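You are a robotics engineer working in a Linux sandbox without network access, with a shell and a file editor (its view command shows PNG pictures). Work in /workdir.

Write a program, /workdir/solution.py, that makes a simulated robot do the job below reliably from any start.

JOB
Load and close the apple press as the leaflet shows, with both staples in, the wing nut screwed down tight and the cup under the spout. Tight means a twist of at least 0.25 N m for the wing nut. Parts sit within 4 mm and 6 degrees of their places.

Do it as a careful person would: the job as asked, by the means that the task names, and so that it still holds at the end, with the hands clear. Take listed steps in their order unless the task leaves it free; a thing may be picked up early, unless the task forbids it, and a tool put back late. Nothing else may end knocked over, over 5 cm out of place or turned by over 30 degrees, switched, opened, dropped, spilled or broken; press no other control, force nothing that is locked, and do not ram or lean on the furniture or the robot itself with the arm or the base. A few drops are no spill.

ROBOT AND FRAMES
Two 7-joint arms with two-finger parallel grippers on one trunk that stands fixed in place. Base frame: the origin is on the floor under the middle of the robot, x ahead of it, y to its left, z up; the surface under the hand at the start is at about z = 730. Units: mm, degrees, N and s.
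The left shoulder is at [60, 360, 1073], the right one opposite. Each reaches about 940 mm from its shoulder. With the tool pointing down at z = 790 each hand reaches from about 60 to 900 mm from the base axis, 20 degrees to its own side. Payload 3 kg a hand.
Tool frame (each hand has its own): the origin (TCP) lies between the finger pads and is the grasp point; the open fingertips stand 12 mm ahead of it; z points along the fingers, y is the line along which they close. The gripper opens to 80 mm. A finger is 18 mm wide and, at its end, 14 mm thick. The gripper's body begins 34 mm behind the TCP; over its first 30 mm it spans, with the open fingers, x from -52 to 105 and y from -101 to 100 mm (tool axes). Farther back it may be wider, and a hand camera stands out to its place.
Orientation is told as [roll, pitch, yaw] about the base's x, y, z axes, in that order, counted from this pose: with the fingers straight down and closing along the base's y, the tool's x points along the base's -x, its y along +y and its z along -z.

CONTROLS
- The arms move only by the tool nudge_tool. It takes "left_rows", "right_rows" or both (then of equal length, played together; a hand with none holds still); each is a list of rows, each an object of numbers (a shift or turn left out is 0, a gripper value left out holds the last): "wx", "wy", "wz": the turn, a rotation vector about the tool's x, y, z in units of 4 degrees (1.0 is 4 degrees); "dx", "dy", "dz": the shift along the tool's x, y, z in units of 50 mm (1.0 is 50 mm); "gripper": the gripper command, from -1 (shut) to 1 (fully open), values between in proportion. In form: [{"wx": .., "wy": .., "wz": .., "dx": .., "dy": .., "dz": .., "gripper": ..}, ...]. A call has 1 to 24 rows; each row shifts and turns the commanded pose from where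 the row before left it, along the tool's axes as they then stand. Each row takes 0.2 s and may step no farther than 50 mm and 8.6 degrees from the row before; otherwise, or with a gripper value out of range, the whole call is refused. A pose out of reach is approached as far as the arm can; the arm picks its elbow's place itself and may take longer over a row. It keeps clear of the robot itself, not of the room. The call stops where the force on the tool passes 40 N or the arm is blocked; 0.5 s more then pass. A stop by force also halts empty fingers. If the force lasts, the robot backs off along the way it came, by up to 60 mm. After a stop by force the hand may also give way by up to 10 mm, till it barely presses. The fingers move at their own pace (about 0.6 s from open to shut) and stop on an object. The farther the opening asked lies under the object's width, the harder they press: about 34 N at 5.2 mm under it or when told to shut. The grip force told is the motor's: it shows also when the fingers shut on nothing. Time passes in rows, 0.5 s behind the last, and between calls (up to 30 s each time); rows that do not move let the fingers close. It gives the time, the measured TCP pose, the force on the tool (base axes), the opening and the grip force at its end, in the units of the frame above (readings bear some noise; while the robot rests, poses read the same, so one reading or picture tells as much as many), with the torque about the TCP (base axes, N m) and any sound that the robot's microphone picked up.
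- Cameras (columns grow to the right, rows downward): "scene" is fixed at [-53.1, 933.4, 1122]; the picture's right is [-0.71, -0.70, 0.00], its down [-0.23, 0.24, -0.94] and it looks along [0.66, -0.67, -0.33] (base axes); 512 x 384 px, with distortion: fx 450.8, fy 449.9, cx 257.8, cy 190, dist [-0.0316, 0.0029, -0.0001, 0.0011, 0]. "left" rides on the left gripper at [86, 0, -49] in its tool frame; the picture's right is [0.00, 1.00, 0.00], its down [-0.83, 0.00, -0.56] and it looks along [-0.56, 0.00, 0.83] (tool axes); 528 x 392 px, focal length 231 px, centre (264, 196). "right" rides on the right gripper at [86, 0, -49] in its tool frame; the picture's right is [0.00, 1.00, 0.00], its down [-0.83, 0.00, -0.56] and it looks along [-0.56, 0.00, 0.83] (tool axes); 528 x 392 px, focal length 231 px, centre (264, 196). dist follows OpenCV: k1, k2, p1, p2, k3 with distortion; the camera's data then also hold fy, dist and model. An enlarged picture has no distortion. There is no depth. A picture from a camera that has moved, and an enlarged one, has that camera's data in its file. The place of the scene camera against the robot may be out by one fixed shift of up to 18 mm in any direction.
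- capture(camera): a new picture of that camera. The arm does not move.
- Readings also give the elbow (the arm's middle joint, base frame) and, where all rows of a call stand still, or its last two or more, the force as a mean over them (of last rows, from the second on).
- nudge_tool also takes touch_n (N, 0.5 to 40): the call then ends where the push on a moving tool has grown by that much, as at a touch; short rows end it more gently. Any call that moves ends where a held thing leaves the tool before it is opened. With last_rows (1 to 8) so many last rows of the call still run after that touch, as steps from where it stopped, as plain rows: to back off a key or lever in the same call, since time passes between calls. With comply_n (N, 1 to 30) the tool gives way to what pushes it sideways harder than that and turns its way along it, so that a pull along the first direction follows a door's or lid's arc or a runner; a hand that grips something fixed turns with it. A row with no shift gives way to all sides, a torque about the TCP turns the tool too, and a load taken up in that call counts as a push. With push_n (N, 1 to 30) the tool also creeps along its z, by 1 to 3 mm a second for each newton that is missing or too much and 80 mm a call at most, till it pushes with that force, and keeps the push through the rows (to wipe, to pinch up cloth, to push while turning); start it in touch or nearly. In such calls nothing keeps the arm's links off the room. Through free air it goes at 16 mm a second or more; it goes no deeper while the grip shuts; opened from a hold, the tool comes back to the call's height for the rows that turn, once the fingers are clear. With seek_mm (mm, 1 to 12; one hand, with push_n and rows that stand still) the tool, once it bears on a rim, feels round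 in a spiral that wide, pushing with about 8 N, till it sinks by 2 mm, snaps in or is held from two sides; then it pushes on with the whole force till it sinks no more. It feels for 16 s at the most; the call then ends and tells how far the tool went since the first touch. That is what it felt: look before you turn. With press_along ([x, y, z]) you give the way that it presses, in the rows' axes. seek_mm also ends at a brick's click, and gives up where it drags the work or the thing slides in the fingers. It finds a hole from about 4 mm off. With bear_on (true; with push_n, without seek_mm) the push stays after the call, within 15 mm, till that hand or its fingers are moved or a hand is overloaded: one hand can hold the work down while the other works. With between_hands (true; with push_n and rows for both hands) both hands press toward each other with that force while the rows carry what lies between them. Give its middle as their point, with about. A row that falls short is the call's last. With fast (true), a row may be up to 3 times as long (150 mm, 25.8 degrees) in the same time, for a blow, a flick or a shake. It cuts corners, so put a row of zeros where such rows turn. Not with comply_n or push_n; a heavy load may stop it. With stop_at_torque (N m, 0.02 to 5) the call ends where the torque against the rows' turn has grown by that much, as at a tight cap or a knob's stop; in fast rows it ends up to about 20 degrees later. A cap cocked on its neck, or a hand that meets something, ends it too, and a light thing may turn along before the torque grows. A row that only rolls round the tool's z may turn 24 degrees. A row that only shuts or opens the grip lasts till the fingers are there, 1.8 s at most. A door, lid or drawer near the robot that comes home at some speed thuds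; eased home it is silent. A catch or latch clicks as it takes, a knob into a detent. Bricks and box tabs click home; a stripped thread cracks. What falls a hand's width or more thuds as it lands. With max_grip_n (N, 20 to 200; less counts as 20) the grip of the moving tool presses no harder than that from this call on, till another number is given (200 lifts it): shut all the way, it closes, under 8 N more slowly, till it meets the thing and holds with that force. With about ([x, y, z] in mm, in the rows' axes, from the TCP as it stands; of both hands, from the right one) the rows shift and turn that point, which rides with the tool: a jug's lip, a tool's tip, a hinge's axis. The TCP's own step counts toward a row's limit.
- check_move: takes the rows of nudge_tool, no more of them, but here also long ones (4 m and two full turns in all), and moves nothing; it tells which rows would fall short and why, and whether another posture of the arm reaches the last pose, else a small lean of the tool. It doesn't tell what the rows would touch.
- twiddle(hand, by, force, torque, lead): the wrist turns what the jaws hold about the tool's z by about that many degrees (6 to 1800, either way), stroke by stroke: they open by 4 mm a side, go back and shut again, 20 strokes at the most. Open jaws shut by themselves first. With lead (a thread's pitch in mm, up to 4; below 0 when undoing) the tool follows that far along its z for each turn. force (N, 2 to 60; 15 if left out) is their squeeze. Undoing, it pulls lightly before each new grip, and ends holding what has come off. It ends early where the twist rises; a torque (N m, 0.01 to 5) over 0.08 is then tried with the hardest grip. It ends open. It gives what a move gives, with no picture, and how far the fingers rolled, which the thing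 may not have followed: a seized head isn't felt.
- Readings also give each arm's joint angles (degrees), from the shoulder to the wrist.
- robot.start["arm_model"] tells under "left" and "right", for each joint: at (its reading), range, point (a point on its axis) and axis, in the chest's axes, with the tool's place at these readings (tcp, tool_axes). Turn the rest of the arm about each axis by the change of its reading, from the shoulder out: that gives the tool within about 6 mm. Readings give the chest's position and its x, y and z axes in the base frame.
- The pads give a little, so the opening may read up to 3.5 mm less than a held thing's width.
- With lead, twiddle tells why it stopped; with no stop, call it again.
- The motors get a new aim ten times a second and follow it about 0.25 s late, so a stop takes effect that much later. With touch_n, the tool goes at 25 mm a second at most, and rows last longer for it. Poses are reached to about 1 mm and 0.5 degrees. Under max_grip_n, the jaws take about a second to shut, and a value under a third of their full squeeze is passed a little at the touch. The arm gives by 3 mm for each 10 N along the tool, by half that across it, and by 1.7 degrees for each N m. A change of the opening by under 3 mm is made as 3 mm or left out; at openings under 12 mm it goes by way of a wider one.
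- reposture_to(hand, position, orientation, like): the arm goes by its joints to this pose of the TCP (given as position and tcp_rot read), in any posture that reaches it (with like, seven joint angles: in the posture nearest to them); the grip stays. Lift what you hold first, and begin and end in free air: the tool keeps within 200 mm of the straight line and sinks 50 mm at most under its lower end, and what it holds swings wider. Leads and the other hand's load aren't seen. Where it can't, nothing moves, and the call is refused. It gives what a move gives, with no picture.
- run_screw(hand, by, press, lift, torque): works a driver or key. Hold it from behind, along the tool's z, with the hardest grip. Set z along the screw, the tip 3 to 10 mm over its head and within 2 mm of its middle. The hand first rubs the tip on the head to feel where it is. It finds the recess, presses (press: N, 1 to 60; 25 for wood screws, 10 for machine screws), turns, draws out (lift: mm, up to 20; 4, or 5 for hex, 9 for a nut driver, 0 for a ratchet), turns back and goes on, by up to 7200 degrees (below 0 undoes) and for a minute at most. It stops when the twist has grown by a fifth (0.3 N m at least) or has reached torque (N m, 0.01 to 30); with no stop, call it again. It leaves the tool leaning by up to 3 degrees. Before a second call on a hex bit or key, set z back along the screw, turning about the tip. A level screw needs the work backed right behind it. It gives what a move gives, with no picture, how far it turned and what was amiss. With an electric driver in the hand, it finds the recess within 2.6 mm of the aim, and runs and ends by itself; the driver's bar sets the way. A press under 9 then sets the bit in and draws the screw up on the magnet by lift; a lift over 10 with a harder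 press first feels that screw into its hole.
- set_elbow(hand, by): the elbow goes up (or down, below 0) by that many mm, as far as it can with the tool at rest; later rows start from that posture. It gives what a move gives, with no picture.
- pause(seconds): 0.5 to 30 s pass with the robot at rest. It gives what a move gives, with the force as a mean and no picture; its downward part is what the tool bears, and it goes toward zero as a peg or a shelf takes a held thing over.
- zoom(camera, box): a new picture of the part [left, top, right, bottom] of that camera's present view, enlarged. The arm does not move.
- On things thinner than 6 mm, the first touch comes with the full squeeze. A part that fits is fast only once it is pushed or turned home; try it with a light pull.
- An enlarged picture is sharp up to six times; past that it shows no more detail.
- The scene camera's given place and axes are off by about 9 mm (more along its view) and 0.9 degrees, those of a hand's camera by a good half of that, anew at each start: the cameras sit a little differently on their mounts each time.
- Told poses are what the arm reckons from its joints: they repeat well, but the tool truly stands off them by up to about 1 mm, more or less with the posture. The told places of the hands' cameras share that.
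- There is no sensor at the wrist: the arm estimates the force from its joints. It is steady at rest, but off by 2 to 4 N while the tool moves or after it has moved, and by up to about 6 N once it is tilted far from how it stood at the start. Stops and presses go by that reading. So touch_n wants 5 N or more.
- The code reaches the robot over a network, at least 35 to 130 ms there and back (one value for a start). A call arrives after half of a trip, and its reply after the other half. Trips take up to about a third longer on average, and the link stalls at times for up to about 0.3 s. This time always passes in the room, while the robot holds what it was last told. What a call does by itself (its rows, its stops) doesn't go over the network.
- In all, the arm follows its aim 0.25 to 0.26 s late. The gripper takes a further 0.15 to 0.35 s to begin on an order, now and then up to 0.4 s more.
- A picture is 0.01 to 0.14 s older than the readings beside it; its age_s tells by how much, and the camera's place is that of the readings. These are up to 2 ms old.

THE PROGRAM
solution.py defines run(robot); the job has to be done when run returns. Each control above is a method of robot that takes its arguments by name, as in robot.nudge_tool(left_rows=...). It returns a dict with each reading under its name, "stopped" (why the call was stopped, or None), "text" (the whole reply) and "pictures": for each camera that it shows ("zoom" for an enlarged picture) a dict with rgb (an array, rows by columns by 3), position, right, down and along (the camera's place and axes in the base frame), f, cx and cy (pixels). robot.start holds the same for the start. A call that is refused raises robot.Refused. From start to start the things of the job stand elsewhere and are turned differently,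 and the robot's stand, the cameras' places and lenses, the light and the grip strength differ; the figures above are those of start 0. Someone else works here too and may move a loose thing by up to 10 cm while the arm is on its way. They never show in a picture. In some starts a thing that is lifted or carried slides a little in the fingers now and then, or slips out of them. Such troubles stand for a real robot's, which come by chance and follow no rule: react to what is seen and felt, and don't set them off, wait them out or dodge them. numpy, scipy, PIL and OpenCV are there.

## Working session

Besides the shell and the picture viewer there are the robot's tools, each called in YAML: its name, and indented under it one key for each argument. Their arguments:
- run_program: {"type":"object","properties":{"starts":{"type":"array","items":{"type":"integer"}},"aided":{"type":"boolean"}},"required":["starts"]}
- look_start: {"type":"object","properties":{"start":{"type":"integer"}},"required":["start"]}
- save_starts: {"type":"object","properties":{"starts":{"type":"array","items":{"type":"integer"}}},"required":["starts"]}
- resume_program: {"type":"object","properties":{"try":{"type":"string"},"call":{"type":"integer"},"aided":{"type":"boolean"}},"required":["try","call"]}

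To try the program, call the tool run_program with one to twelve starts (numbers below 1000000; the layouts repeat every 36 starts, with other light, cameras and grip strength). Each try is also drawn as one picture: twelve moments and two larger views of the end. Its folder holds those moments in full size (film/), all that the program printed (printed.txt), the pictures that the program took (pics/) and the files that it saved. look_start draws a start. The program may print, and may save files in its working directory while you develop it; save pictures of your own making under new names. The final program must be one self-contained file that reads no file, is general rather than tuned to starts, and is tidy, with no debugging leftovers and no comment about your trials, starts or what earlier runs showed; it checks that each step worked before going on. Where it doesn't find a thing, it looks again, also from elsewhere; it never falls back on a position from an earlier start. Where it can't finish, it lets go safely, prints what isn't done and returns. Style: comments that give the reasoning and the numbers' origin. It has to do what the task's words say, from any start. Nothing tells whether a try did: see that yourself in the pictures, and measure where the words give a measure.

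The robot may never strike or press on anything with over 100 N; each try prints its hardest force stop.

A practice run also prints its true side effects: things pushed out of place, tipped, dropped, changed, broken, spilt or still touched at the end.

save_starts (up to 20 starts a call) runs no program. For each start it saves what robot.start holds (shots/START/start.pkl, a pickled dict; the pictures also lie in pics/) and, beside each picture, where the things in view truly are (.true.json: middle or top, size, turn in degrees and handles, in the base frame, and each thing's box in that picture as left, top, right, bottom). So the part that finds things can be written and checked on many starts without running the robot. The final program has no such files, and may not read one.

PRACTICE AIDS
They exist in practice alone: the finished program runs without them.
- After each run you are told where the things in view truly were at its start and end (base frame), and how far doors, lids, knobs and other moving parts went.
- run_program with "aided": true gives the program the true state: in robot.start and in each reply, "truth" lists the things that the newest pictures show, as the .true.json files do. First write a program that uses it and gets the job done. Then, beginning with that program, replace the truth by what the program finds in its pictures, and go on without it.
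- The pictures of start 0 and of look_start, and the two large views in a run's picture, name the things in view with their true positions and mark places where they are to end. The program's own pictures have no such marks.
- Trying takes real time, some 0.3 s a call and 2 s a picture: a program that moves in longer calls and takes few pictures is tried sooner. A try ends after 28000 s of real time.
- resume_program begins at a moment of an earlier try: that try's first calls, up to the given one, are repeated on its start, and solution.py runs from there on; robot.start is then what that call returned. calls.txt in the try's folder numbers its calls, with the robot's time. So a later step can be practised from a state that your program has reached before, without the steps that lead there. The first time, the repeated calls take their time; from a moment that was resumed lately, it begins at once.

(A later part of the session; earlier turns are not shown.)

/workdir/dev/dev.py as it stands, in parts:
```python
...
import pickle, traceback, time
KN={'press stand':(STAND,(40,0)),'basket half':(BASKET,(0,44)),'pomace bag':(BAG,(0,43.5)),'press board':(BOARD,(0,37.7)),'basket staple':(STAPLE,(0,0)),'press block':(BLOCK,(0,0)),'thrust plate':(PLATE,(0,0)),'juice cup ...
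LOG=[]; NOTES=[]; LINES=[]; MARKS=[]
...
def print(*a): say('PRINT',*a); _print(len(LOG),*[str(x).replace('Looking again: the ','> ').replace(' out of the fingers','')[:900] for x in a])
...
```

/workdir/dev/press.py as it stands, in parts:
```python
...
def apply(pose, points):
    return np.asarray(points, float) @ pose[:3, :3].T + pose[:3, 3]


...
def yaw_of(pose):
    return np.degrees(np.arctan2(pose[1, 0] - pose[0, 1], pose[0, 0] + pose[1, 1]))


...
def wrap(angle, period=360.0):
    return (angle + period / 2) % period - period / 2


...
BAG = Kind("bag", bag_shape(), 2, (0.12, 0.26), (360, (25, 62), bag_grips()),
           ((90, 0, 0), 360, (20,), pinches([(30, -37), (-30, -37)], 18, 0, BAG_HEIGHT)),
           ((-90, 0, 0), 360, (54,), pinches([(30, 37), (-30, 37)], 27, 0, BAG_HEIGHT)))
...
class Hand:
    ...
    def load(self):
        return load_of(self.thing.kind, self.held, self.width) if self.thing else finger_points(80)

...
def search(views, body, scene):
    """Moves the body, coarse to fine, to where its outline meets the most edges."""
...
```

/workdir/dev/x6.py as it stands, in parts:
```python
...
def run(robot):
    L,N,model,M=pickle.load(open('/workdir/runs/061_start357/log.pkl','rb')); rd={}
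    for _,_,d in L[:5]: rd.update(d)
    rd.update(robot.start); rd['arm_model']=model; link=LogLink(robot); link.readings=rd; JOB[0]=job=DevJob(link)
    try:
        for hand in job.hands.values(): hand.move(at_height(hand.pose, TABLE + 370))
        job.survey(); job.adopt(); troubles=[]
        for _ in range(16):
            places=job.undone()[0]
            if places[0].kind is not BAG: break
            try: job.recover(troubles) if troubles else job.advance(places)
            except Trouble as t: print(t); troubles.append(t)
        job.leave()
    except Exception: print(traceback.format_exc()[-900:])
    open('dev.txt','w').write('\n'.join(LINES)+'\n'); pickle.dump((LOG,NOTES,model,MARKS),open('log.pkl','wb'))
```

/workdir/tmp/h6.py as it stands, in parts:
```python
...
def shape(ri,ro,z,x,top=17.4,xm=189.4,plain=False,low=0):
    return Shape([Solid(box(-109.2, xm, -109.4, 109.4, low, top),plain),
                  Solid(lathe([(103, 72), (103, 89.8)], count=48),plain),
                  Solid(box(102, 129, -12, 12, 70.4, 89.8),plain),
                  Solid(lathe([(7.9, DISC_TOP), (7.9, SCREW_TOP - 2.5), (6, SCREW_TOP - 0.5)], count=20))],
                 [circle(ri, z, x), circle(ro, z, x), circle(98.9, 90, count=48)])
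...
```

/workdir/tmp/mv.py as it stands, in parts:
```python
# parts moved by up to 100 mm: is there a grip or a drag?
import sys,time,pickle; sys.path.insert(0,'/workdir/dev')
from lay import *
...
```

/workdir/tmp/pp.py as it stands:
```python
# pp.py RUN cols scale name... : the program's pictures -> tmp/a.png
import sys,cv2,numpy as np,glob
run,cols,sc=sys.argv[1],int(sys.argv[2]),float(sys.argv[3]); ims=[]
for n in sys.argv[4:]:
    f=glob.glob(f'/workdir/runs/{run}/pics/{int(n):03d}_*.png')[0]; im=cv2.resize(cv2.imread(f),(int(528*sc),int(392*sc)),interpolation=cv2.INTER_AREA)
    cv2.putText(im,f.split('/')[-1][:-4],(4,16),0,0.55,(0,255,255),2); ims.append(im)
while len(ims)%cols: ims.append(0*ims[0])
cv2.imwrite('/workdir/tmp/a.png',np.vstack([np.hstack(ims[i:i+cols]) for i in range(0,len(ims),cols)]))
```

```bash
cd /workdir && ./dev/build.sh; grep -n "BAG\b\|bag" dev/src/20_parts.py | head -30; sed -n 1,45p runs/067_start362/dev.txt | cut -c1-200; ls runs/067_start362/pics | grep png | head -40 | tr '\n' ' '
```

```text
23:def bag_shape():
150:def bag_grips():
151:    # Across the bag. At the press the inner finger has to pass the screw, hence off the middle.
164:    # only 10 mm of it stand above the bag, so the shallow grip is for taking it from there.
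300:BAG = Kind("bag", bag_shape(), 2, (0.12, 0.26), (360, (25, 62), bag_grips()),
352:        return self.kind in (BAG, BASKET, BOARD, NUT) and self.rest is not self.kind.upright
400:    # The bags go a little further out, since the basket can only push them inwards.
401:    return [[Place(BAG, upright(0, 0.5 * s, DISC_TOP, 90 - 90 * s), (0, 45 * s), 25) for s in sides],
2 survey
45 missing []
45 == bag rest 0 left lean -25 roll 0.0 skew 0 cost 1.5 place [897.0, 547.0, 767.0] grip [26.0, 42.0, 61.0] t 71.9
51      loc bag 0.74 173 by [-0.4, -0.5, 0.0] 0.2 err [0.4, -0.5, 0.2] 0.6 tilt 0.0/0
51      loc bag None 0 by [0.0, 0.0, 0.0] 0.0 err [-0.3, 0.4, 0.2] 0.4 tilt 0.0/0
51      loc stand None 0 by [0.0, 0.0, 0.0] 0.0 err [0.5, 0.1, -0.3] 0.2 tilt 0.0/0
57      loc bag 0.5 158 by [0.3, -0.2, 0.0] 1.0 err [0.7, -0.7, 0.2] -0.4 tilt 0.0/0
58      grasp left w 55.8 of 55.0 off 0.7 F [-0.5, 0.1, 0.5]
60      held bag 0.59 162 by [-0.6, 0.1, -0.4] 0.3 err [-0.2, 0.3, 0.4] 0.6 tilt 0.5/0
62        heard: thud
64 PRINT Looking again: the bag was DROPPED.
67 look around bag [845.0, 427.0, 871.0]
76       reposture left 
81      loc stand 0.77 658 by [-0.1, 0.0, 0.0] 0.2 err [0.4, 0.1, -0.3] 0.4 tilt 0.0/0
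81    find bag 60 s [(np.float64(1.15), 1, [893.0, 628.0, 759.0], 'err [0.1, 0.3, 0.1] -179.9 tilt 90.0/90')]
81 missing []
81 == bag rest 0 left lean -15 roll 0.0 skew 0 cost 1.6 place [787.0, 400.0, 767.0] grip [-26.0, 42.0, 60.0] t 158.1
87      loc bag 0.81 168 by [-0.0, -0.4, 0.0] 0.1 err [0.0, 0.2, 0.2] 0.3 tilt 0.0/0
87      loc bag None 0 by [0.0, 0.0, 0.0] 0.0 err [0.1, 0.3, 0.1] -179.9 tilt 90.0/90
87      loc stand 0.61 125 by [-0.4, 0.0, 0.0] 0.0 err [-0.0, 0.1, -0.3] 0.4 tilt 0.0/0
93      loc bag 0.63 161 by [-1.1, 0.7, 0.0] 0.3 err [-1.1, 1.0, 0.2] -0.0 tilt 0.0/0
94      grasp left w 55.8 of 55.0 off 0.8 F [-2.5, 1.1, 1.1]
96      held bag 0.66 148 by [-0.7, 0.7, -0.5] 0.3 err [-0.3, 0.6, 0.1] 0.1 tilt 0.4/0
105      held bag 0.63 153 by [0.0, -0.5, 0.1] 0.3 err [-0.7, 0.6, -0.1] 0.2 tilt 0.3/0
105      loc stand 0.8 181 by [-0.1, -1.1, 0.0] 0.1 err [-0.1, -1.0, -0.3] 0.3 tilt 0.0/0
107      held bag 0.65 153 by [0.3, -0.1, 0.1] 0.2 err [-0.5, 0.3, 0.5] -0.2 tilt 0.2/0
107      loc stand 0.83 168 by [-0.0, 0.3, 0.0] 0.0 err [-0.2, -0.7, -0.3] 0.3 tilt 0.0/0
111      lower True [-0.6, 0.6, -0.3] w 55.8 F [-3.4, 1.3, -2.1]
116      loc stand 0.81 426 by [0.1, 0.6, 0.0] 0.0 err [-0.1, -0.1, -0.3] 0.3 tilt 0.0/0
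116      loc bag 0.74 264 by [-0.6, 0.7, 0.0] 0.2 err [-0.2, 0.5, 0.2] 0.2 tilt 0.0/0
116      loc bag 0.79 247 by [0.7, 0.2, -0.6] 1.0 err [0.4, 0.7, -0.3] 0.3 tilt 1.0/0
116      misfit bag 0.28
116      loc bag 0.74 264 by [0.0, 0.0, -0.0] 0.0 err [-0.2, 0.5, 0.2] 0.1 tilt 0.0/0
116      loc bag 0.8 262 by [0.6, 0.2, -0.6] 1.0 err [0.4, 0.7, -0.3] 0.4 tilt 1.0/0
116      misfit bag 0.26
116 == bag rest 1 left lean -20 roll 0 skew 0 cost 6.3 MEET z129 lean 25 place [893.0, 628.0, 759.0] grip [-30.0, 47.0, 37.0] t 219.2
125      loc bag 0.6 192 by [-0.2, -0.1, 0.0] 0.0 err [-0.1, 0.3, 0.1] -179.9 tilt 90.0/90
125      loc bag 0.65 191 by [0.0, 0.1, -0.6] 0.1 err [-0.1, 0.3, -0.5] -179.9 tilt 90.1/90
125      loc stand None 0 by [0.0, 0.0, 0.0] 0.0 err [-0.1, -0.1, -0.3] 0.3 tilt 0.0/0
131      loc bag 0.41 134 by [-1.6, 1.0, 0.0] 0.8 err [-1.7, 1.3, 0.1] 179.3 tilt 90.0/90
132      grasp left w 74.1 of 74.0 off 0.6 F [-0.2, 0.7, -0.5]
134      held bag 0.61 130 by [0.1, -0.8, 1.5] 4.2 err [-0.1, -0.3, 1.6] -176.0 tilt 89.1/90
141      held bag 0.6 132 by [0.5, 0.5, -0.7] 0.4 err [2.8, 1.4, -0.4] 178.2 tilt 40.1/139
147      held bag 0.58 127 by [0.3, -0.1, 0.0] 0.2 err [2.2, 1.2, -0.4] 178.2 tilt 40.1/139
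149      loc bag 0.84 132 by [-1.5, -1.5, -0.3] 3.7 err [1.1, 0.0, -0.4] 174.3 tilt 40.0/139
```

```bash
cd /workdir && sed -n '104,330p' dev/src/20_parts.py
```

```text
    return np.vstack([one, one * [1, -1, 1]])


def in_hand(points, opening, swell):
    """Which points, in the tool's frame, lie in the gripper, grown by swell."""
    folded = np.c_[points[:, 0], np.abs(points[:, 1]) - opening / 2, points[:, 2]]
    return HOUSING.holds(points, swell) | FINGER.holds(folded, swell)


def tool_axes(heading, lean, roll=0.0):
    """The hand leans towards the heading, the camera on its upper side; below 0 away from it."""
    return rot([0, 0, heading]) @ rot([roll, 0, 0]) @ rot([0, lean, 0]) @ DOWN


class Grip:
    """A way to hold a part: the tool's frame in the part's. Low cost means a surer hold.

    A grip that is rolled or skewed against the part's faces, which may themselves slant, gets to more
    places. The part may then turn between the pads, so such a grip is not exact: it only serves to move it aside.
    width is the part's between the pads, span the room that it takes between them before they shut.
    way is the direction in which the fingers leave the part as it lies; they come in along the same line.
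    """

    def __init__(self, x, y, tip, heading, lean, width, cost=0.0, roll=0.0, skew=0.0, exact=True, slant=0.0, way=UP):
        # tip is the height of the fingers' lowest corner: 12 mm ahead of the TCP, 9 mm aside.
        depth = 12 * np.cos(np.radians(lean)) + 9 * abs(np.sin(np.radians(lean)))
        self.tool = frame((x, y, tip + depth), tool_axes(heading + skew, lean, slant + roll))
        self.width, self.lean, self.roll, self.skew, self.way, self.rest = width, lean, roll, skew, way, None
        self.span = width / np.cos(np.radians(skew)) + 18 * np.tan(np.radians([abs(skew), abs(roll)])).sum()
        self.exact = exact and not roll and not skew
        self.cost = cost + abs(lean) / 60 + abs(roll) / 8 + abs(skew) / 18

    def way_out(self, pose):
        """The way in the base frame, for a part at this pose; it tilts along if that lies askew."""
        return (pose @ inv(self.rest.frame))[:3, :3] @ self.way

    def before(self, pose, distance):
        """The tool's frame this far before it gets to a part at this pose."""
        return shifted(pose @ self.tool, *distance * self.way_out(pose))

    def swung(self, pose):
        """Where a skewed grip may turn the part to while the jaws shut."""
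        middle = apply(pose, self.tool[:3, 3])
        return frame(middle, rot([0, 0, self.skew])) @ frame(-middle) @ pose


def bag_grips():
    # Across the bag. At the press the inner finger has to pass the screw, hence off the middle.
    for x, heading, lean in itertools.product((0, 26, -26), (0, 180), (0, 15, -15, 25, -25, 35, 45)):
        back = np.sqrt(72 ** 2 - max(abs(x) - 9, 0) ** 2)
        yield Grip(x, (15 + back) / 2, 46 + max(lean - 30, 0) / 4, heading, lean, back - 15, abs(x) / 40)
    # At the edge of the reach also nearer to an end, where the two faces are askew anyway.
    for x, heading, lean in itertools.product((0, 26, -26, 44, -44), (0, 180), (0, -30, 30, 45)):
        back, wedge = np.sqrt(72 ** 2 - x ** 2), np.degrees(np.arcsin(x / 72)) / 2
        for roll, skew in itertools.product((0, 12, -12, 22, -22), (0, 15, -15, 30, -30)):
            yield Grip(x, (15 + back) / 2, 54, heading, lean, back - 14, abs(x) / 25, roll, skew - wedge, exact=False)


def basket_grips():
    # On the top of one stave; the middle ones carry the half in balance. At the press
    # only 10 mm of it stand above the bag, so the shallow grip is for taking it from there.
    for k, flip, lean in itertools.product(range(-5, 6), (0, 180), (0, -25, 25, 45, 52)):
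        x, y, _ = apply(upright(0, 0, 0, k * STAVE_PITCH), [0, 79.2, 0])
        for depth, cost in ((15, 0), (8.5, 2)):
            cost += 0.15 * k * k
            yield Grip(x, y, BASKET_HEIGHT - depth, k * STAVE_PITCH + flip, lean, 9, cost, exact=abs(k) < 5)


def arch_grips():
    # Arch up, its weight would twist it out of a grip on a lug. So one finger goes in under the arch, from an open
    # end, and the pads take the last two staves at their seam, which slants by 17 degrees. The more the hand leans,
    # the deeper the pads get before its body meets the arch; at the half's top end the lug is in their way.
    for side, (lean, depth) in itertools.product((1, -1), ((35, 1), (45, 7))):
        yield Grip(73.9 * side, -depth, 9, 90, lean, 9, (7 - depth) / 6, slant=-17 * side, way=(0, 0.9, 0.44))
        yield Grip(73.9 * side, -BASKET_HEIGHT, 9, -90, lean, 9, 2, slant=17 * side, way=(0, -0.9, 0.44))


def staple_grips():
    # By the tab's narrow sides the gripper's long body passes beside the screw.
    # The more the hand leans, the less of the prongs its camera sees.
    for (x, tip), heading, lean in itertools.product(((2, 11), (-2, 11), (0, 16)), (0, 180), (0, -15, -30, 20, 40)):
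        yield Grip(x, 0, PRONG + tip, heading, lean, 22, max(lean, 0) / 40 + (tip - 11) / 20)
    for heading, lean in itertools.product((90, -90), (0, -25, 25, 45)):
        yield Grip(0, 0, PRONG + 11, heading, lean, 5, 1.0)
    # At the edge of the reach, to lay it down nearer by.
    for heading, lean in itertools.product(range(0, 360, 90), (-42, 58)):
        yield Grip(0, 0, PRONG + 13, heading, lean, 5 if heading % 180 else 22, 1.0, exact=False)


def board_grips():
    # By the handle, lengthwise or across.
    for flip, lean in itertools.product((0, 180), (0, -20, 20, -35, 35, 45)):
        yield Grip(0, 41.4, BOARD_THICKNESS + 2, 90 + flip, lean, 39.5)
        for x in (0, 10, -10):
            yield Grip(x, 41.4, BOARD_THICKNESS + 2, flip, lean, 14.5, 0.2 + abs(x) / 40)


def block_grips():
    # At 23 mm off the middle the inner finger has the most room between the screw and a board's handle.
    for y, heading, lean in itertools.product((0, 14, -14, 23, -23, 29, -29), (90, -90), (0, -24, 24, -35, 35, 45)):
        yield Grip(0, y, 3, heading, lean, 24, abs(y) / 40)
    # Next to the press or the leaflet, the gripper's long body has to turn or tilt away.
    for y, heading, lean, side in itertools.product((0, 32, -32), (90, -90), (0, -35, 35), (1, -1)):
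        for roll, skew in ((0, 30), (0, 45), (15, 0), (15, 30), (-15, 30)):
            yield Grip(0, y, 13 if roll else 3, heading, lean, 24, abs(y) / 40, side * roll, side * skew)


def plate_grips():
    for heading, lean in itertools.product(range(0, 360, 30), (0, -20, 20, 35)):
        yield Grip(0, 0, 7.5, heading, lean, 34)


def plate_scoops():
    # Upside down it shows only its disc, which is wider than the jaws open. So the hand rolls,
    # and its lower finger comes down to the table 8 mm beside the rim, to go under it (see Flip).
    for heading, side in itertools.product(range(0, 360, 30), (1, -1)):
        x, y, _ = rot([0, 0, heading]) @ [0, -29.5 * side, 0]
        yield Grip(x, y, 33, heading, 0, 80, exact=False, slant=SCOOP * side)


def nut_grips():
    # By the hub; the wings pass out between the fingers up to 40 degrees askew.
    for flip, askew, tip in itertools.product((0, 180), (0, 20, -20, 40, -40), (9, 18)):
        for lean, roll in ((0, 0), (-25, 0), (25, 0), (0, 15), (0, -15)):
            yield Grip(0, 0, tip, flip + askew, lean, 36, abs(askew) / 50 + (tip - 9) / 20, roll, exact=not lean)


def cup_grips():
    # A high grip, a little off the middle, keeps the hand clearer of the spout.
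    for heading in range(0, 360, 15):
        for lean in (0, -15, -28, -40, 20, 40, 58):
            yield Grip(0, 0, 19, heading, lean, 52.5)
        for lean in (0, -10, -21):
            yield Grip(*rot([0, 0, heading])[:2, 0] * -5, 33, heading, lean, 53.5, 0.6)


def pinches(spots, tip, heading, width, slant=0.0, cost=0.0):
    """Grips on a part that has tipped over, at spots which leave room for the other hand."""
    return [Grip(x, y, tip, heading + flip, lean, width, cost, roll, skew, slant=slant * np.cos(np.radians(flip)))
            for (x, y), flip, lean in itertools.product(spots, (0, 180), (0, -20, 20, 40))
            for roll, skew in ((0, 0), (0, 25), (0, -25), (0, 45), (0, -45), (18, 0), (-18, 0))]


def drag_grips(spot, cost):
    """Fingers that end 3 mm above a spot, to bear on it."""
    for heading, lean in itertools.product(range(0, 360, 30), (0, -20, 20, -40, 40)):
        yield Grip(*spot + [0, 0, 3], heading, lean, 0, cost)
    # The upper finger of the open and rolled hand reaches 30 mm further than the shut tips do.
    for heading, side in itertools.product(range(0, 360, 15), (1, -1)):
        tcp = spot + [0, 0, 3] - tool_axes(heading, 0, SCOOP * side) @ [0, 40 * side, 12]
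        yield Grip(*tcp - [0, 0, 12], heading, 0, 80, cost + 2, slant=SCOOP * side)


class Rest:
    """A way for a part to lie on something level; turn takes it there from upright.

    period is the turn about the vertical after which it looks the same, 0 if it is round, and
    levels are the heights at which its section is telling. The grips are given as it lies.
    """

    def __init__(self, shape, turn, period, levels, grips=()):
        axes = rot(turn)
        self.frame = frame((0, 0, -(shape.corners @ axes[2]).min()), axes)
        self.centred = shifted(self.frame, *-(axes @ shape.middle)[:2])
        self.period, self.yaws, self.levels = period, range(0, period or 10, 10), levels
        self.choices = list(itertools.product(HANDS, grips := list(grips)))
        for grip in grips:
            grip.tool, grip.rest = inv(self.frame) @ grip.tool, self

    def at(self, x, y, z, yaw):
        """The part's frame when it lies like this, its middle over a point."""
        return upright(x, y, z, yaw) @ self.centred

    def tilt(self, pose):
        return tilt_of(pose @ inv(self.frame))


class Kind:
    """A sort of part. tint is its colour against the table's (see View.tints); its first rest is upright."""

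    def __init__(self, name, shape, count, tint, upright_rest, *other_rests):
        self.name, self.shape, self.count, self.tint = name, shape, count, tint
        self.upright = Rest(shape, (0, 0, 0), *upright_rest)
        self.rests = [self.upright] + [Rest(shape, *rest) for rest in other_rests]
        self.points = shape.surface(9)
        self.core = np.vstack([0.6 * solid.surface(9) + 0.4 * solid.middle for solid in shape.solids])


# The rests follow from each shape: the faces, and pairs of edges, on which it can come to lie.
FINGERTIP = Kind("finger", FINGER, 2, None, (360, ()))
GRIPPER = Kind("gripper", HOUSING, 2, None, (360, ()))
STAND = Kind("stand", stand_shape(), 1, (1.1, 0.18), (360, (17, 86)))
RING = Kind("ring", stand_shape(plain=True), 1, None, (360, ()))  # the stand, seen by the mark for the cup
LEAFLET = Kind("leaflet", leaflet_shape(), 1, None, (360, (2,)))
LEAFLET.upright.yaws = range(-120, -55, 5)  # it faces its reader
HOLDER = Kind("staple holder", holder_shape(), 1, (0.23, 0.38), (180, (33,)))
BAG = Kind("bag", bag_shape(), 2, (0.12, 0.26), (360, (25, 62), bag_grips()),
           ((90, 0, 0), 360, (20,), pinches([(30, -37), (-30, -37)], 18, 0, BAG_HEIGHT)),
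           ((-90, 0, 0), 360, (54,), pinches([(30, 37), (-30, 37)], 27, 0, BAG_HEIGHT)))
BASKET = Kind("basket half", basket_shape(), 2, (0.25, 0.25), (360, (40, 86), basket_grips()),
              ((-90, 0, 0), 360, (6, 72), pinches([(79, 25)], 64, 90, 10, 9) + pinches([(-79, 25)], 64, 90, 10, -9)),
              ((90, 0, 0), 360, (10, 74), arch_grips()),
              ((0, 180, 0), 360, (40, 86),
               [grip for grip in basket_grips() if grip.cost < 1.1 and abs(grip.lean) < 50]))
STAPLE = Kind("staple", staple_shape(), 2, (0.25, 0.6), (180, (PRONG + 3,), staple_grips()),
              ((0, 90, 0), 360, (5,), pinches([(PRONG - 1, 0)], 1, 0, 31) + pinches([(14, 0)], 1, 0, 28, cost=1)
               + pinches([(PRONG + 20, 0)], 1, 0, 22, cost=1)),
              ((101.5, 0, 0), 360, (20, 30), pinches([(0, 1 - PRONG)], 11, 90, 7)
               + pinches([(0, -PRONG - 20)], 6, 90, 5, cost=1)))
BOARD = Kind("board", board_shape(), 2, (0.15, 0.29), (360, (11,), board_grips()),
             # A finger has to keep out of the notch for the screw, 20 mm wide, in the middle of the straight edge.
             ((154, 0, 0), 360, (22,), pinches([(21, -36.6), (-21, -36.6)], 13, 0, 70.5, -13)),
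             ((90, 0, 0), 360, (12, 44), pinches([(42, -6), (-42, -6)], 40, 0, BOARD_THICKNESS)),
             ((-90, 0, 0), 360, (32, 70), pinches([(45, 6), (-45, 6)], 54, 0, BOARD_THICKNESS)))
BLOCK = Kind("block", block_shape(), 4, (0.25, 0.15), (180, (21,), block_grips()),
             ((0, 90, 0), 180, (23,), pinches([(11, 34), (11, -34)], 4, 90, BLOCK_HEIGHT)))
PLATE = Kind("thrust plate", plate_shape(), 1, (-0.55, 0.13), (0, (5,), plate_grips()),
             ((180, 0, 0), 0, (19,), plate_scoops()))
NUT = Kind("wing nut", nut_shape(), 1, (0.9, 0.08), (180, (18,), nut_grips()),
           ((90, 0, 0), 360, (18,), pinches([(33, -18), (-33, -18)], 7, 0, 11)
            + pinches([(0, -15)], 7, 0, 30) + pinches([(0, -1)], 7, 90, 36, cost=1)),
           ((180, 0, 0), 180, (12,), pinches([(33, 0), (-33, 0)], 2, 0, 11) + pinches([(0, 0)], 9, 0, 36)))
CUP = Kind("cup", cup_shape(), 1, (-0.02, -0.07), (0, (43,), cup_grips()),
           ((0, 84.6, 0), 360, (25,), pinches([(13, 0)], 14, 0, 49)),
           ((0, 180, 0), 0, (43,), [grip for heading in (0, 60, 120) for grip in pinches([(0, 0)], 27, heading, 48)]))
```

```bash
cd /workdir && ls runs/067_start362/pics | grep png | sort -n | sed -n 14,52p | tr '\n' ' '; sed -n 20,34p dev/src/20_parts.py; python tmp/pp.py 067_start362 3 0.8 63 90 95 99 106 
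```

```text
063_left.png 070_left.png 073_left.png 087_left.png 090_left.png 095_left.png 099_left.png 106_left.png 113_left.png 116_left.png 126_left.png 128_left.png 136_left.png 138_left.png 148_left.png 155_left.png 158_left.png 166_left.png 173_left.png 175_right.png 177_right.png 189_right.png 199_right.png 201_right.png 210_right.png 212_right.png 220_left.png 227_left.png 230_left.png 244_left.png 247_left.png 250_left.png 256_left.png 268_left.png 274_left.png 277_left.png 290_left.png 294_left.png 297_left.png                  [circle(radius, BASE_TOP + 0.4, RING_X) for radius in (28.7, 31.3)] + [circle(98.9, 90, count=48)])


def bag_shape():
    # Radius, flat side and height of its sections; they are 2 % narrower than a circle's segment.
    profile = [(66.2, 18.2, 0), (71.4, 14.4, 6), (72.1, 14.8, 20), (71.9, 15.1, 66), (70.1, 16.1, 71), (66.1, 18.1, 74),
               (60, 21, BAG_HEIGHT + 0.5)]
    return Shape([Solid(np.vstack([segment(*ring) for ring in profile]) * [0.979, 1, 1])])


def basket_shape():
    # Eleven staves, and at each end a lug with a hole for a staple's prong.
    staves = [Solid(apply(upright(0, 0, 0, 90 + k * STAVE_PITCH), box(75.3, 83, -8.6, 8.6, 0, BASKET_HEIGHT - 0.2)))
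              for k in range(-5, 6)]
    lugs = [Solid(box(83, 103.8, 4.1, 19.7, 58, LUG_TOP) * [side, 1, 1]) for side in (1, -1)]
```

```bash
cd /workdir && python tmp/pp.py 067_start362 3 0.8 63 87 90 106 148 155 166 177 199 210 212 230
```

```text
(no output)
```

View /workdir/tmp/a.png

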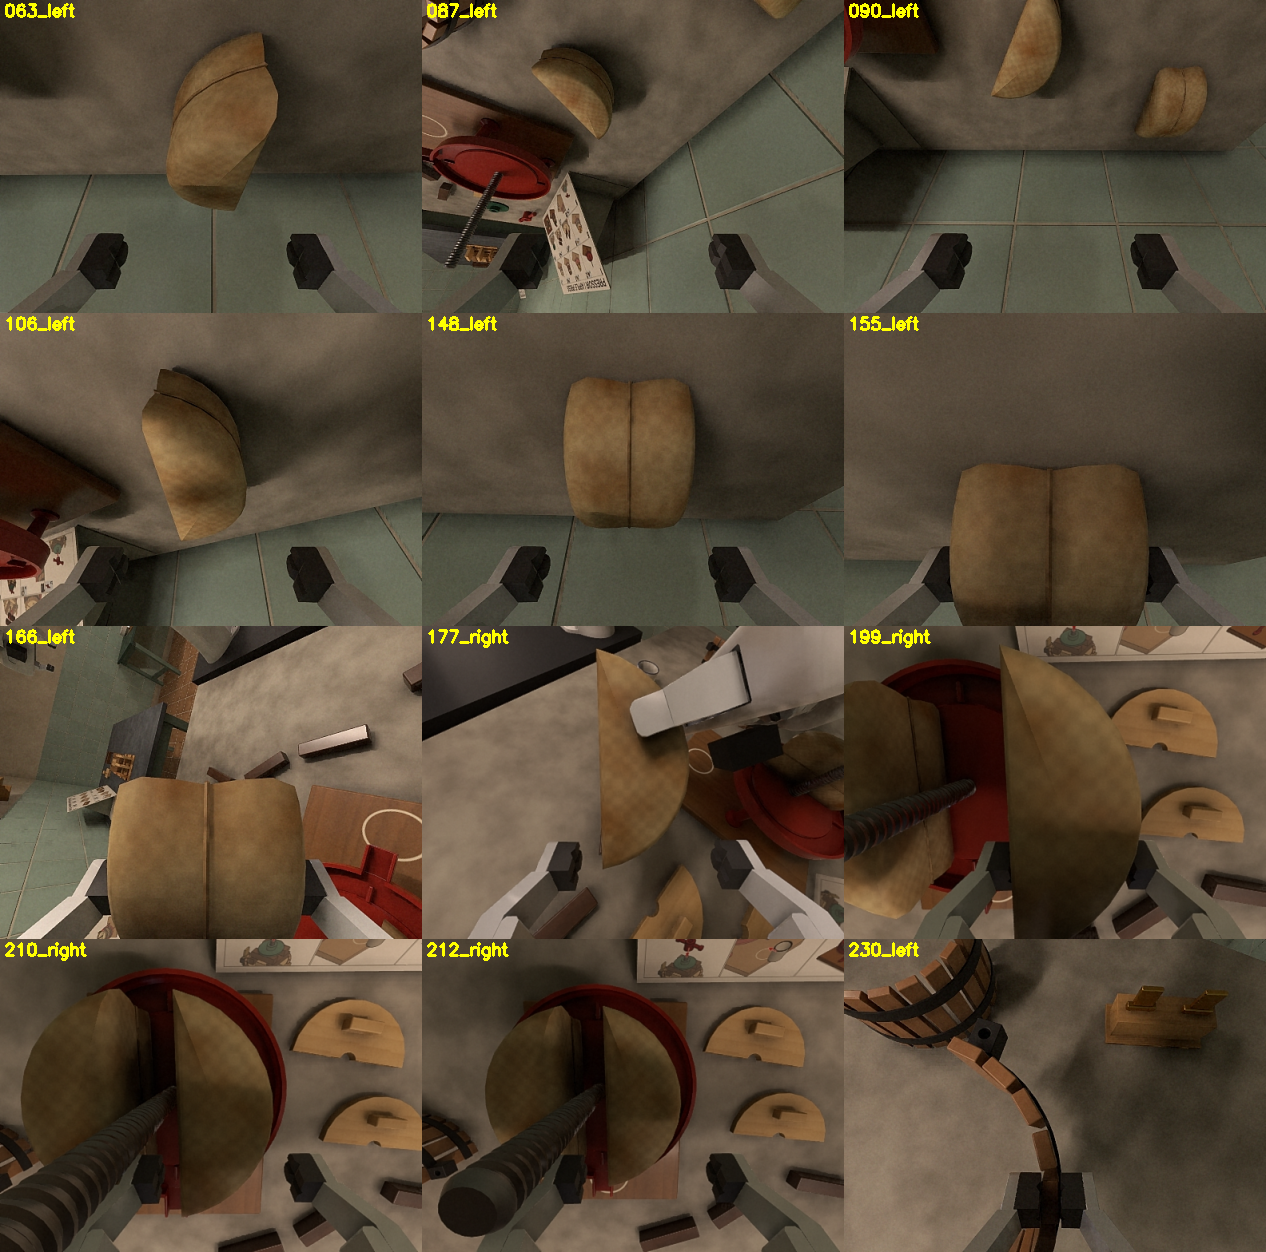

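```bash
cd /workdir/tmp && export OMP_NUM_THREADS=1 OPENBLAS_NUM_THREADS=1 && cat > bt.py <<'EOF'
# bag drops: heading before the drop against the true heading after it
import sys,glob,re,pickle,os; sys.path.insert(0,'/workdir/dev')
from press import *
for d in sorted(glob.glob('/workdir/runs/0[2-6]*_start*')):
    if not os.path.exists(d+'/dev.txt') or not os.path.exists(d+'/log.pkl'): continue
    T=open(d+'/dev.txt').read(); ev=re.findall(r'^(\d+) PRINT.*the bag (was DROPPED|slipped)',T,re.M)
    if not ev: continue
    try: LOG,NOTES,*_=pickle.load(open(d+'/log.pkl','rb'))
    except Exception as e: print(d,e); continue
    for c,how in ev:
        c=int(c); m=re.search(r'^(\d+) look around bag \[(.*?)\]',T[T.index(f'\n{c} PRINT'):],re.M)
        if not m: continue
        at=np.array(eval(m[2])); note=[n for n in NOTES if n[0]>int(m[1])][0]
        bags=[p for k,p,pl in note[6] if k=='bag' and not pl]
        if not bags: print(d[-12:],c,'no bag in notes'); continue
        before=min(bags,key=lambda p:norm(apply(p,BAG.shape.middle)[:2]-at[:2]))
        others=[apply(p,BAG.shape.middle) for k,p,pl in note[6] if k=='bag' and p is not before]
        tr=[t for tool,a,r in LOG[note[0]-1:note[0]+14] if tool=='capture' for t in r.get('truth') or [] if t['name']=='pomace bag' and all(norm(np.array(t['centre'])-o)>15 for o in others)]
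        if not tr: print(d[-12:],c,'no truth'); continue
        t=tr[-1]; f=re.search(r'find bag \d+ s \[\((?:np.float64\()?([\d.]+)\)?, (\d),.*?err \[.*?\] (\S+) tilt (\S+?)\'',T[T.index(f'\n{c} PRINT'):])
        print(d[-12:],c,how[:5],'h',round(at[2]-767),'turned',round(wrap(t['yaw']-yaw_of(before))),'tilt',t['tilt'],'moved',round(norm(np.array(t['centre'])[:2]-at[:2])),'| found',f and f.groups())
EOF
timeout 550 python bt.py
```

```text
s/021_start3 66 was D h 103 turned -20 tilt 0 moved 50 | found ('1.13', '0', '-0.1', '0.0/0')
/022_start96 89 slipp h 38 turned 6 tilt 0 moved 21 | found ('1.14', '0', '0.1', '0.0/0')
/024_start96 92 slipp h 105 turned 12 tilt 0 moved 35 | found ('1.15', '0', '-0.5', '0.0/0')
025_start101 100 slipp h 36 turned 81 tilt 0 moved 396 | found ('0.87', '0', '-0.5', '9.5/0')
027_start101 98 slipp h 24 turned 18 tilt 0 moved 10 | found ('1.09', '0', '-0.1', '0.0/0')
027_start101 147 slipp h 40 turned -4 tilt 0 moved 5 | found ('1.06', '0', '-0.3', '0.0/0')
029_start146 70 was D h 96 turned -68 tilt 90 moved 95 | found ('1.03', '0', '-0.3', '0.0/0')
029_start146 108 was D h 89 turned 3 tilt 0 moved 6 | found ('1.13', '0', '-0.4', '0.0/0')
029_start146 185 slipp h 101 turned -165 tilt 90 moved 34 | found ('1.04', '2', '-5.4', '92.9/90')
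029_start150 63 was D h 89 turned -97 tilt 90 moved 132 | found ('1.09', '2', '-6.3', '91.5/90')
029_start150 100 was D h 89 turned 14 tilt 0 moved 4 | found ('1.13', '0', '0.3', '0.0/0')
036_start181 95 slipp h 104 turned 6 tilt 0 moved 70 | found ('1.02', '0', '0.1', '0.0/0')
037_start200 94 slipp h 106 turned 33 tilt 90 moved 15 | found ('1.12', '1', '-179.4', '90.0/90')
039_start304 60 no truth
039_start306 93 no truth
039_start307 91 no truth
045_start300 75 was D h 88 turned 30 tilt 0 moved 40 | found ('1.18', '0', '-0.2', '0.0/0')
045_start300 161 was D h 79 turned 9 tilt 0 moved 55 | found ('1.17', '0', '0.5', '0.0/0')
045_start303 64 was D h 89 turned -18 tilt 0 moved 18 | found ('1.15', '0', '-0.2', '0.0/0')
045_start303 102 was D h 91 turned -89 tilt 90 moved 96 | found ('1.12', '2', '-175.1', '88.5/90')
045_start307 67 was D h 91 turned -14 tilt 0 moved 6 | found ('1.15', '0', '0.4', '0.0/0')
045_start307 105 was D h 90 turned 23 tilt 0 moved 30 | found ('1.16', '0', '0.3', '0.0/0')
045_start310 82 was D h 77 turned 1 tilt 90 moved 84 | found ('1.16', '2', '-174.3', '88.7/90')
045_start310 210 was D h 80 turned -1 tilt 0 moved 6 | found ('1.12', '0', '-0.4', '0.0/0')
045_start310 245 slipp h 83 turned 49 tilt 90 moved 63 | found ('1.14', '2', '-174.5', '88.1/90')
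045_start314 65 was D h 90 turned 9 tilt 0 moved 3 | found ('1.19', '0', '0.2', '0.0/0')
045_start314 136 was D h 77 turned -4 tilt 0 moved 22 | found ('1.19', '0', '0.3', '0.0/0')
045_start316 91 was D h 78 turned 0 tilt 0 moved 1 | found ('1.17', '0', '-0.5', '0.0/0')
045_start316 145 was D h 80 turned 4 tilt 0 moved 12 | found ('1.14', '0', '-0.0', '0.0/0')
045_start319 87 was D h 89 turned -2 tilt 0 moved 4 | found ('1.14', '0', '-0.1', '0.0/0')
045_start319 125 was D h 82 turned -42 tilt 0 moved 66 | found ('1.14', '0', '-0.3', '0.0/0')
045_start321 60 slipp h 40 turned -4 tilt 0 moved 26 | found ('1.14', '0', '0.3', '0.0/0')
045_start321 99 was D h 92 turned 10 tilt 0 moved 13 | found ('1.11', '0', '-0.1', '0.0/0')
045_start321 165 was D h 77 turned 0 tilt 0 moved 3 | found ('1.13', '0', '0.1', '0.0/0')
047_start324 61 slipp h 40 turned 3 tilt 0 moved 7 | found ('1.19', '0', '0.1', '0.0/0')
047_start324 89 slipp h 42 turned 14 tilt 0 moved 16 | found ('1.19', '0', '0.3', '0.0/0')
051_start301 123 was D h 105 turned 9 tilt 0 moved 47 | found ('1.03', '0', '0.3', '0.0/0')
051_start302 63 was D h 104 turned 10 tilt 0 moved 9 | found ('1.1', '0', '-0.1', '0.0/0')
051_start302 99 was D h 264 turned 14 tilt 8 moved 14 | found ('1.2', '0', '-0.2', '8.4/8')
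051_start304 64 was D h 104 turned 9 tilt 0 moved 8 | found ('1.17', '0', '0.0', '0.0/0')
051_start305 66 was D h 105 turned 2 tilt 77 moved 40 | found ('1.18', '1', '179.8', '102.4/77')
051_start308 66 was D h 104 turned 0 tilt 0 moved 1 | found ('1.17', '0', '-0.0', '0.0/0')
051_start308 102 was D h 166 turned 39 tilt 90 moved 135 | found ('1.17', '1', '-180.0', '90.0/90')
051_start312 101 was D h 104 turned -120 tilt 90 moved 53 | found ('1.18', '2', '5.4', '89.7/90')
051_start313 99 was D h 104 turned 0 tilt 0 moved 1 | found ('1.16', '0', '-0.3', '0.0/0')
056_start314 96 was D h 105 turned -13 tilt 0 moved 36 | found ('1.17', '0', '0.2', '0.0/0')
056_start315 84 was D h 106 turned -5 tilt 0 moved 41 | found ('1.16', '0', '-0.7', '0.0/0')
056_start315 124 was D h 106 turned -2 tilt 0 moved 17 | found ('1.13', '0', '0.2', '0.0/0')
056_start316 63 was D h 105 turned -4 tilt 0 moved 65 | found ('1.17', '0', '0.1', '0.0/0')
056_start320 100 was D h 103 turned 2 tilt 0 moved 18 | found ('1.18', '0', '-0.5', '0.0/0')
056_start322 64 was D h 207 turned -4 tilt 0 moved 11 | found ('1.18', '0', '0.0', '0.0/0')
056_start322 100 was D h 180 turned 0 tilt 0 moved 1 | found ('1.19', '0', '-0.6', '0.0/0')
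061_start357 60 slipp h 41 turned 1 tilt 0 moved 19 | found ('1.14', '0', '0.1', '0.0/0')
067_start360 67 was D h 104 turned 5 tilt 0 moved 72 | found ('1.11', '0', '0.4', '0.0/0')
067_start361 64 was D h 171 turned -11 tilt 0 moved 43 | found ('1.15', '0', '0.3', '0.0/0')
067_start362 64 was D h 104 turned 4 tilt 90 moved 207 | found ('1.15', '1', '-179.9', '90.0/90')
067_start364 65 was D h 105 turned 4 tilt 0 moved 37 | found ('1.14', '0', '-0.2', '0.0/0')
067_start368 98 was D h 104 turned 3 tilt 0 moved 20 | found ('1.15', '0', '-0.5', '0.0/0')
067_start369 63 was D h 105 turned -2 tilt 0 moved 33 | found ('1.15', '0', '0.6', '0.0/0')
067_start369 98 was D h 103 turned -2 tilt 0 moved 36 | found ('1.16', '0', '-0.0', '0.0/0')
067_start370 98 was D h 105 turned -1 tilt 0 moved 12 | found ('1.09', '0', '-0.3', '0.0/0')
067_start371 97 was D h 105 turned -17 tilt 0 moved 39 | found ('1.15', '0', '0.0', '0.0/0')
```

```bash
cd /workdir && grep -n -A12 "staple was DROPPED" runs/067_start365/dev.txt | cut -c1-200; ls runs/067_start365/pics | grep png | sort -n | sed -n 66,84p | tr '\n' ' '; sed -n 1,22p dev/src/20_parts.py; sed -n '/^def staple_shape/,/^def board_shape/p' dev/src/20_parts.py; grep -n -A60 "staple was DROPPED" runs/067_start367/dev.txt | grep -v "loc\|misfit" | cut -c1-200; grep -n "== staple" runs/067_start367/dev.txt | cut -c1-200
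```

```text
141:302 PRINT Looking again: the staple was DROPPED.
142-305 look around staple [536.0, 509.0, 903.0]
143-323      loc stand 0.65 2383 by [-0.1, 0.2, 0.0] 0.1 err [-0.3, -0.5, -0.3] 0.5 tilt 0.0/0
144-323      misfit basket half 0.41
145-323      misfit staple 0.5
146-323      misfit basket half 0.15
147-323    find staple 21 s [(np.float64(0.93), 1, [543.0, 449.0, 734.0], 'err [-0.6, 0.3, -0.5] -0.1 tilt 90.0/92')]
148-323 missing []
149-323 PRINT Looking again: no grip brings the staple to where it has to go.
150-326 look around staple [543.0, 449.0, 734.0]
151-347      loc stand 0.74 2881 by [-0.2, -0.1, 0.0] 0.1 err [-0.5, -0.6, -0.3] 0.4 tilt 0.0/0
152-347      misfit basket half 0.48
153-347      misfit staple 0.31
351_left.png 356_left.png 361_left.png 371_left.png 376_left.png 379_left.png 387_left.png 399_left.png 404_left.png 407_left.png 414_left.png 426_left.png 431_left.png 434_left.png 441_left.png 453_left.png 458_left.png 461_left.png 468_left.png 
# ---------------------------------------------------------------- the parts
# Sizes are measured in enlarged pictures of the parts. Each frame lies on the part's
# foot; for half-round parts in the middle of the full circle, the part towards +y.
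# The stand's frame lies on the table under the screw, x towards the spout.

BASE_TOP, SPOUT_FOOT, TRAY_FLOOR, DISC_TOP, SCREW_TOP = 18.0, 70.4, 76.0, 80.0, 248.0
BAG_HEIGHT, BASKET_HEIGHT, LUG_TOP = 74.0, 88.0, 74.0
BOARD_THICKNESS, BLOCK_HEIGHT, PLATE_HEIGHT = 12.0, 22.0, 20.0
STAVE_PITCH, HOLE_X, HOLE_Y, RING_X = 16.15, 95.0, 12.0, 146.0
PRONG, HOLDER_TOP, HOLDER_SEAT = 30.0, 34.0, 31.0


def stand_shape(plain=False):
    # Base board, tray, spout and screw; the ring that marks the cup's place, and the tray's inner rim.
    return Shape([Solid(box(-109.2, 189.4, -109.4, 109.4, 0, BASE_TOP - 0.6), plain),
                  Solid(lathe([(103, 72), (103, 89.8)], count=48), plain),
                  Solid(box(102, 129, -12, 12, SPOUT_FOOT, 89.8), plain),
                  Solid(lathe([(7.9, DISC_TOP), (7.9, SCREW_TOP - 2.5), (6, SCREW_TOP - 0.5)], count=20))],
                 [circle(radius, BASE_TOP + 0.4, RING_X) for radius in (28.7, 31.3)] + [circle(98.9, 90, count=48)])


def staple_shape():
    # Two pointed prongs, their bridge, and a tab to hold it by.
    prongs = [Solid(lathe([(1.1, 0), (2.4, 5), (2.4, PRONG + 1)], y=side * 11.6, count=12)) for side in (1, -1)]
    return Shape(prongs + [Solid(box(-3.5, 3.5, -15.6, 15.6, PRONG + 0.9, PRONG + 6)),
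                           Solid(box(-1.9, 1.9, -10.7, 10.7, PRONG + 6, PRONG + 30))])


def holder_shape():
    return Shape([Solid(box(-18, 18, -55, 55, 0, HOLDER_TOP - 0.5)), Solid(box(-28, 28, -60, 60, 0, 2.5))])


def board_shape():
132:329 PRINT Looking again: the staple was DROPPED.
133-332 look around staple [613.0, 375.0, 890.0]
139-351    find staple 22 s [(np.float64(1.04), 1, [666.0, 300.0, 743.0], 'err [1.4, 0.8, 0.5] -71.6 tilt 99.6/99')]
140-351 missing []
141-351 == staple rest 0 left lean 0 roll 0.0 skew 0 cost 0.4 place [643.0, 624.0, 764.0] grip [0.0, 0.0, 58.0] t 618.5
145-364      grasp left w 21.6 of 22 off 0.6 F [-0.9, 0.2, 1.9]
146-366      held staple 0.84 162 by [0.1, 0.0, 0.0] 0.2 err [0.8, -0.1, 0.1] 0.3 tilt 0.1/0
147-374      held staple 0.83 160 by [-0.3, 0.2, -0.3] 0.2 err [0.8, -0.0, -0.7] -0.1 tilt 0.4/0
149-376      held staple 0.79 164 by [0.1, -0.3, 0.1] 0.2 err [-0.1, -0.3, -0.7] -0.0 tilt 0.3/0
151-387      lower True [0.1, 0.1, 0.5] w 21.6 F [-2.2, 0.6, 0.6]
152-387      pin True ['err [0.4, 0.5, -0.1] -0.3 tilt 0.0/0', 'err [-0.3, 0.7, -0.1] -0.0 tilt 0.0/0']
162-392 == staple rest 1 left lean -20 roll 0.0 skew 0 cost 22.2 DRAG [63.0, 77.0] [666.0, 300.0, 743.0] grip [-23.0, 14.0, 25.0] t 696.3
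167-408 PRINT Looking again: the staple has been moved to where a grip fits.
168-411 look around staple [730.0, 377.0, 743.0]
173-425    find staple 68 s [(np.float64(1.03), 1, [671.0, 303.0, 742.0], 'err [0.7, 0.1, 0.3] -74.2 tilt 98.1/98')]
174-425 missing []
175-425 == staple rest 1 left lean -20 roll 0.0 skew 0 cost 22.2 DRAG [64.0, 77.0] [671.0, 303.0, 742.0] grip [-23.0, 13.0, 26.0] t 777.1
180-440 PRINT Looking again: the staple has been moved to where a grip fits.
181-443 look around staple [735.0, 380.0, 742.0]
186-457    find staple 68 s [(np.float64(0.86), 1, [676.0, 312.0, 734.0], 'err [0.2, 0.0, -0.5] -1.0 tilt 90.0/92')]
187-457 missing []
188-457 == staple rest 1 left lean -20 roll 0.0 skew 0 cost 9.4 DRAG [82.0, 57.0] [676.0, 312.0, 734.0] grip [-21.0, 0.0, 30.0] t 863.1
192-472 PRINT Looking again: the staple has been moved to where a grip fits.
124:310 == staple rest 0 left lean 0 roll 0.0 skew 0 cost 0.2 place [701.0, 645.0, 764.0] grip [2.0, 0.0, 53.0] t 561.2
141:351 == staple rest 0 left lean 0 roll 0.0 skew 0 cost 0.4 place [643.0, 624.0, 764.0] grip [0.0, 0.0, 58.0] t 618.5
162:392 == staple rest 1 left lean -20 roll 0.0 skew 0 cost 22.2 DRAG [63.0, 77.0] [666.0, 300.0, 743.0] grip [-23.0, 14.0, 25.0] t 696.3
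175:425 == staple rest 1 left lean -20 roll 0.0 skew 0 cost 22.2 DRAG [64.0, 77.0] [671.0, 303.0, 742.0] grip [-23.0, 13.0, 26.0] t 777.1
188:457 == staple rest 1 left lean -20 roll 0.0 skew 0 cost 9.4 DRAG [82.0, 57.0] [676.0, 312.0, 734.0] grip [-21.0, 0.0, 30.0] t 863.1
200:488 == staple rest 1 left lean 20 roll 0 skew 0 cost 3.8 MEET z246 lean -15 place [759.0, 370.0, 734.0] grip [-12.0, 0.0, 29.0] t 946.1
```

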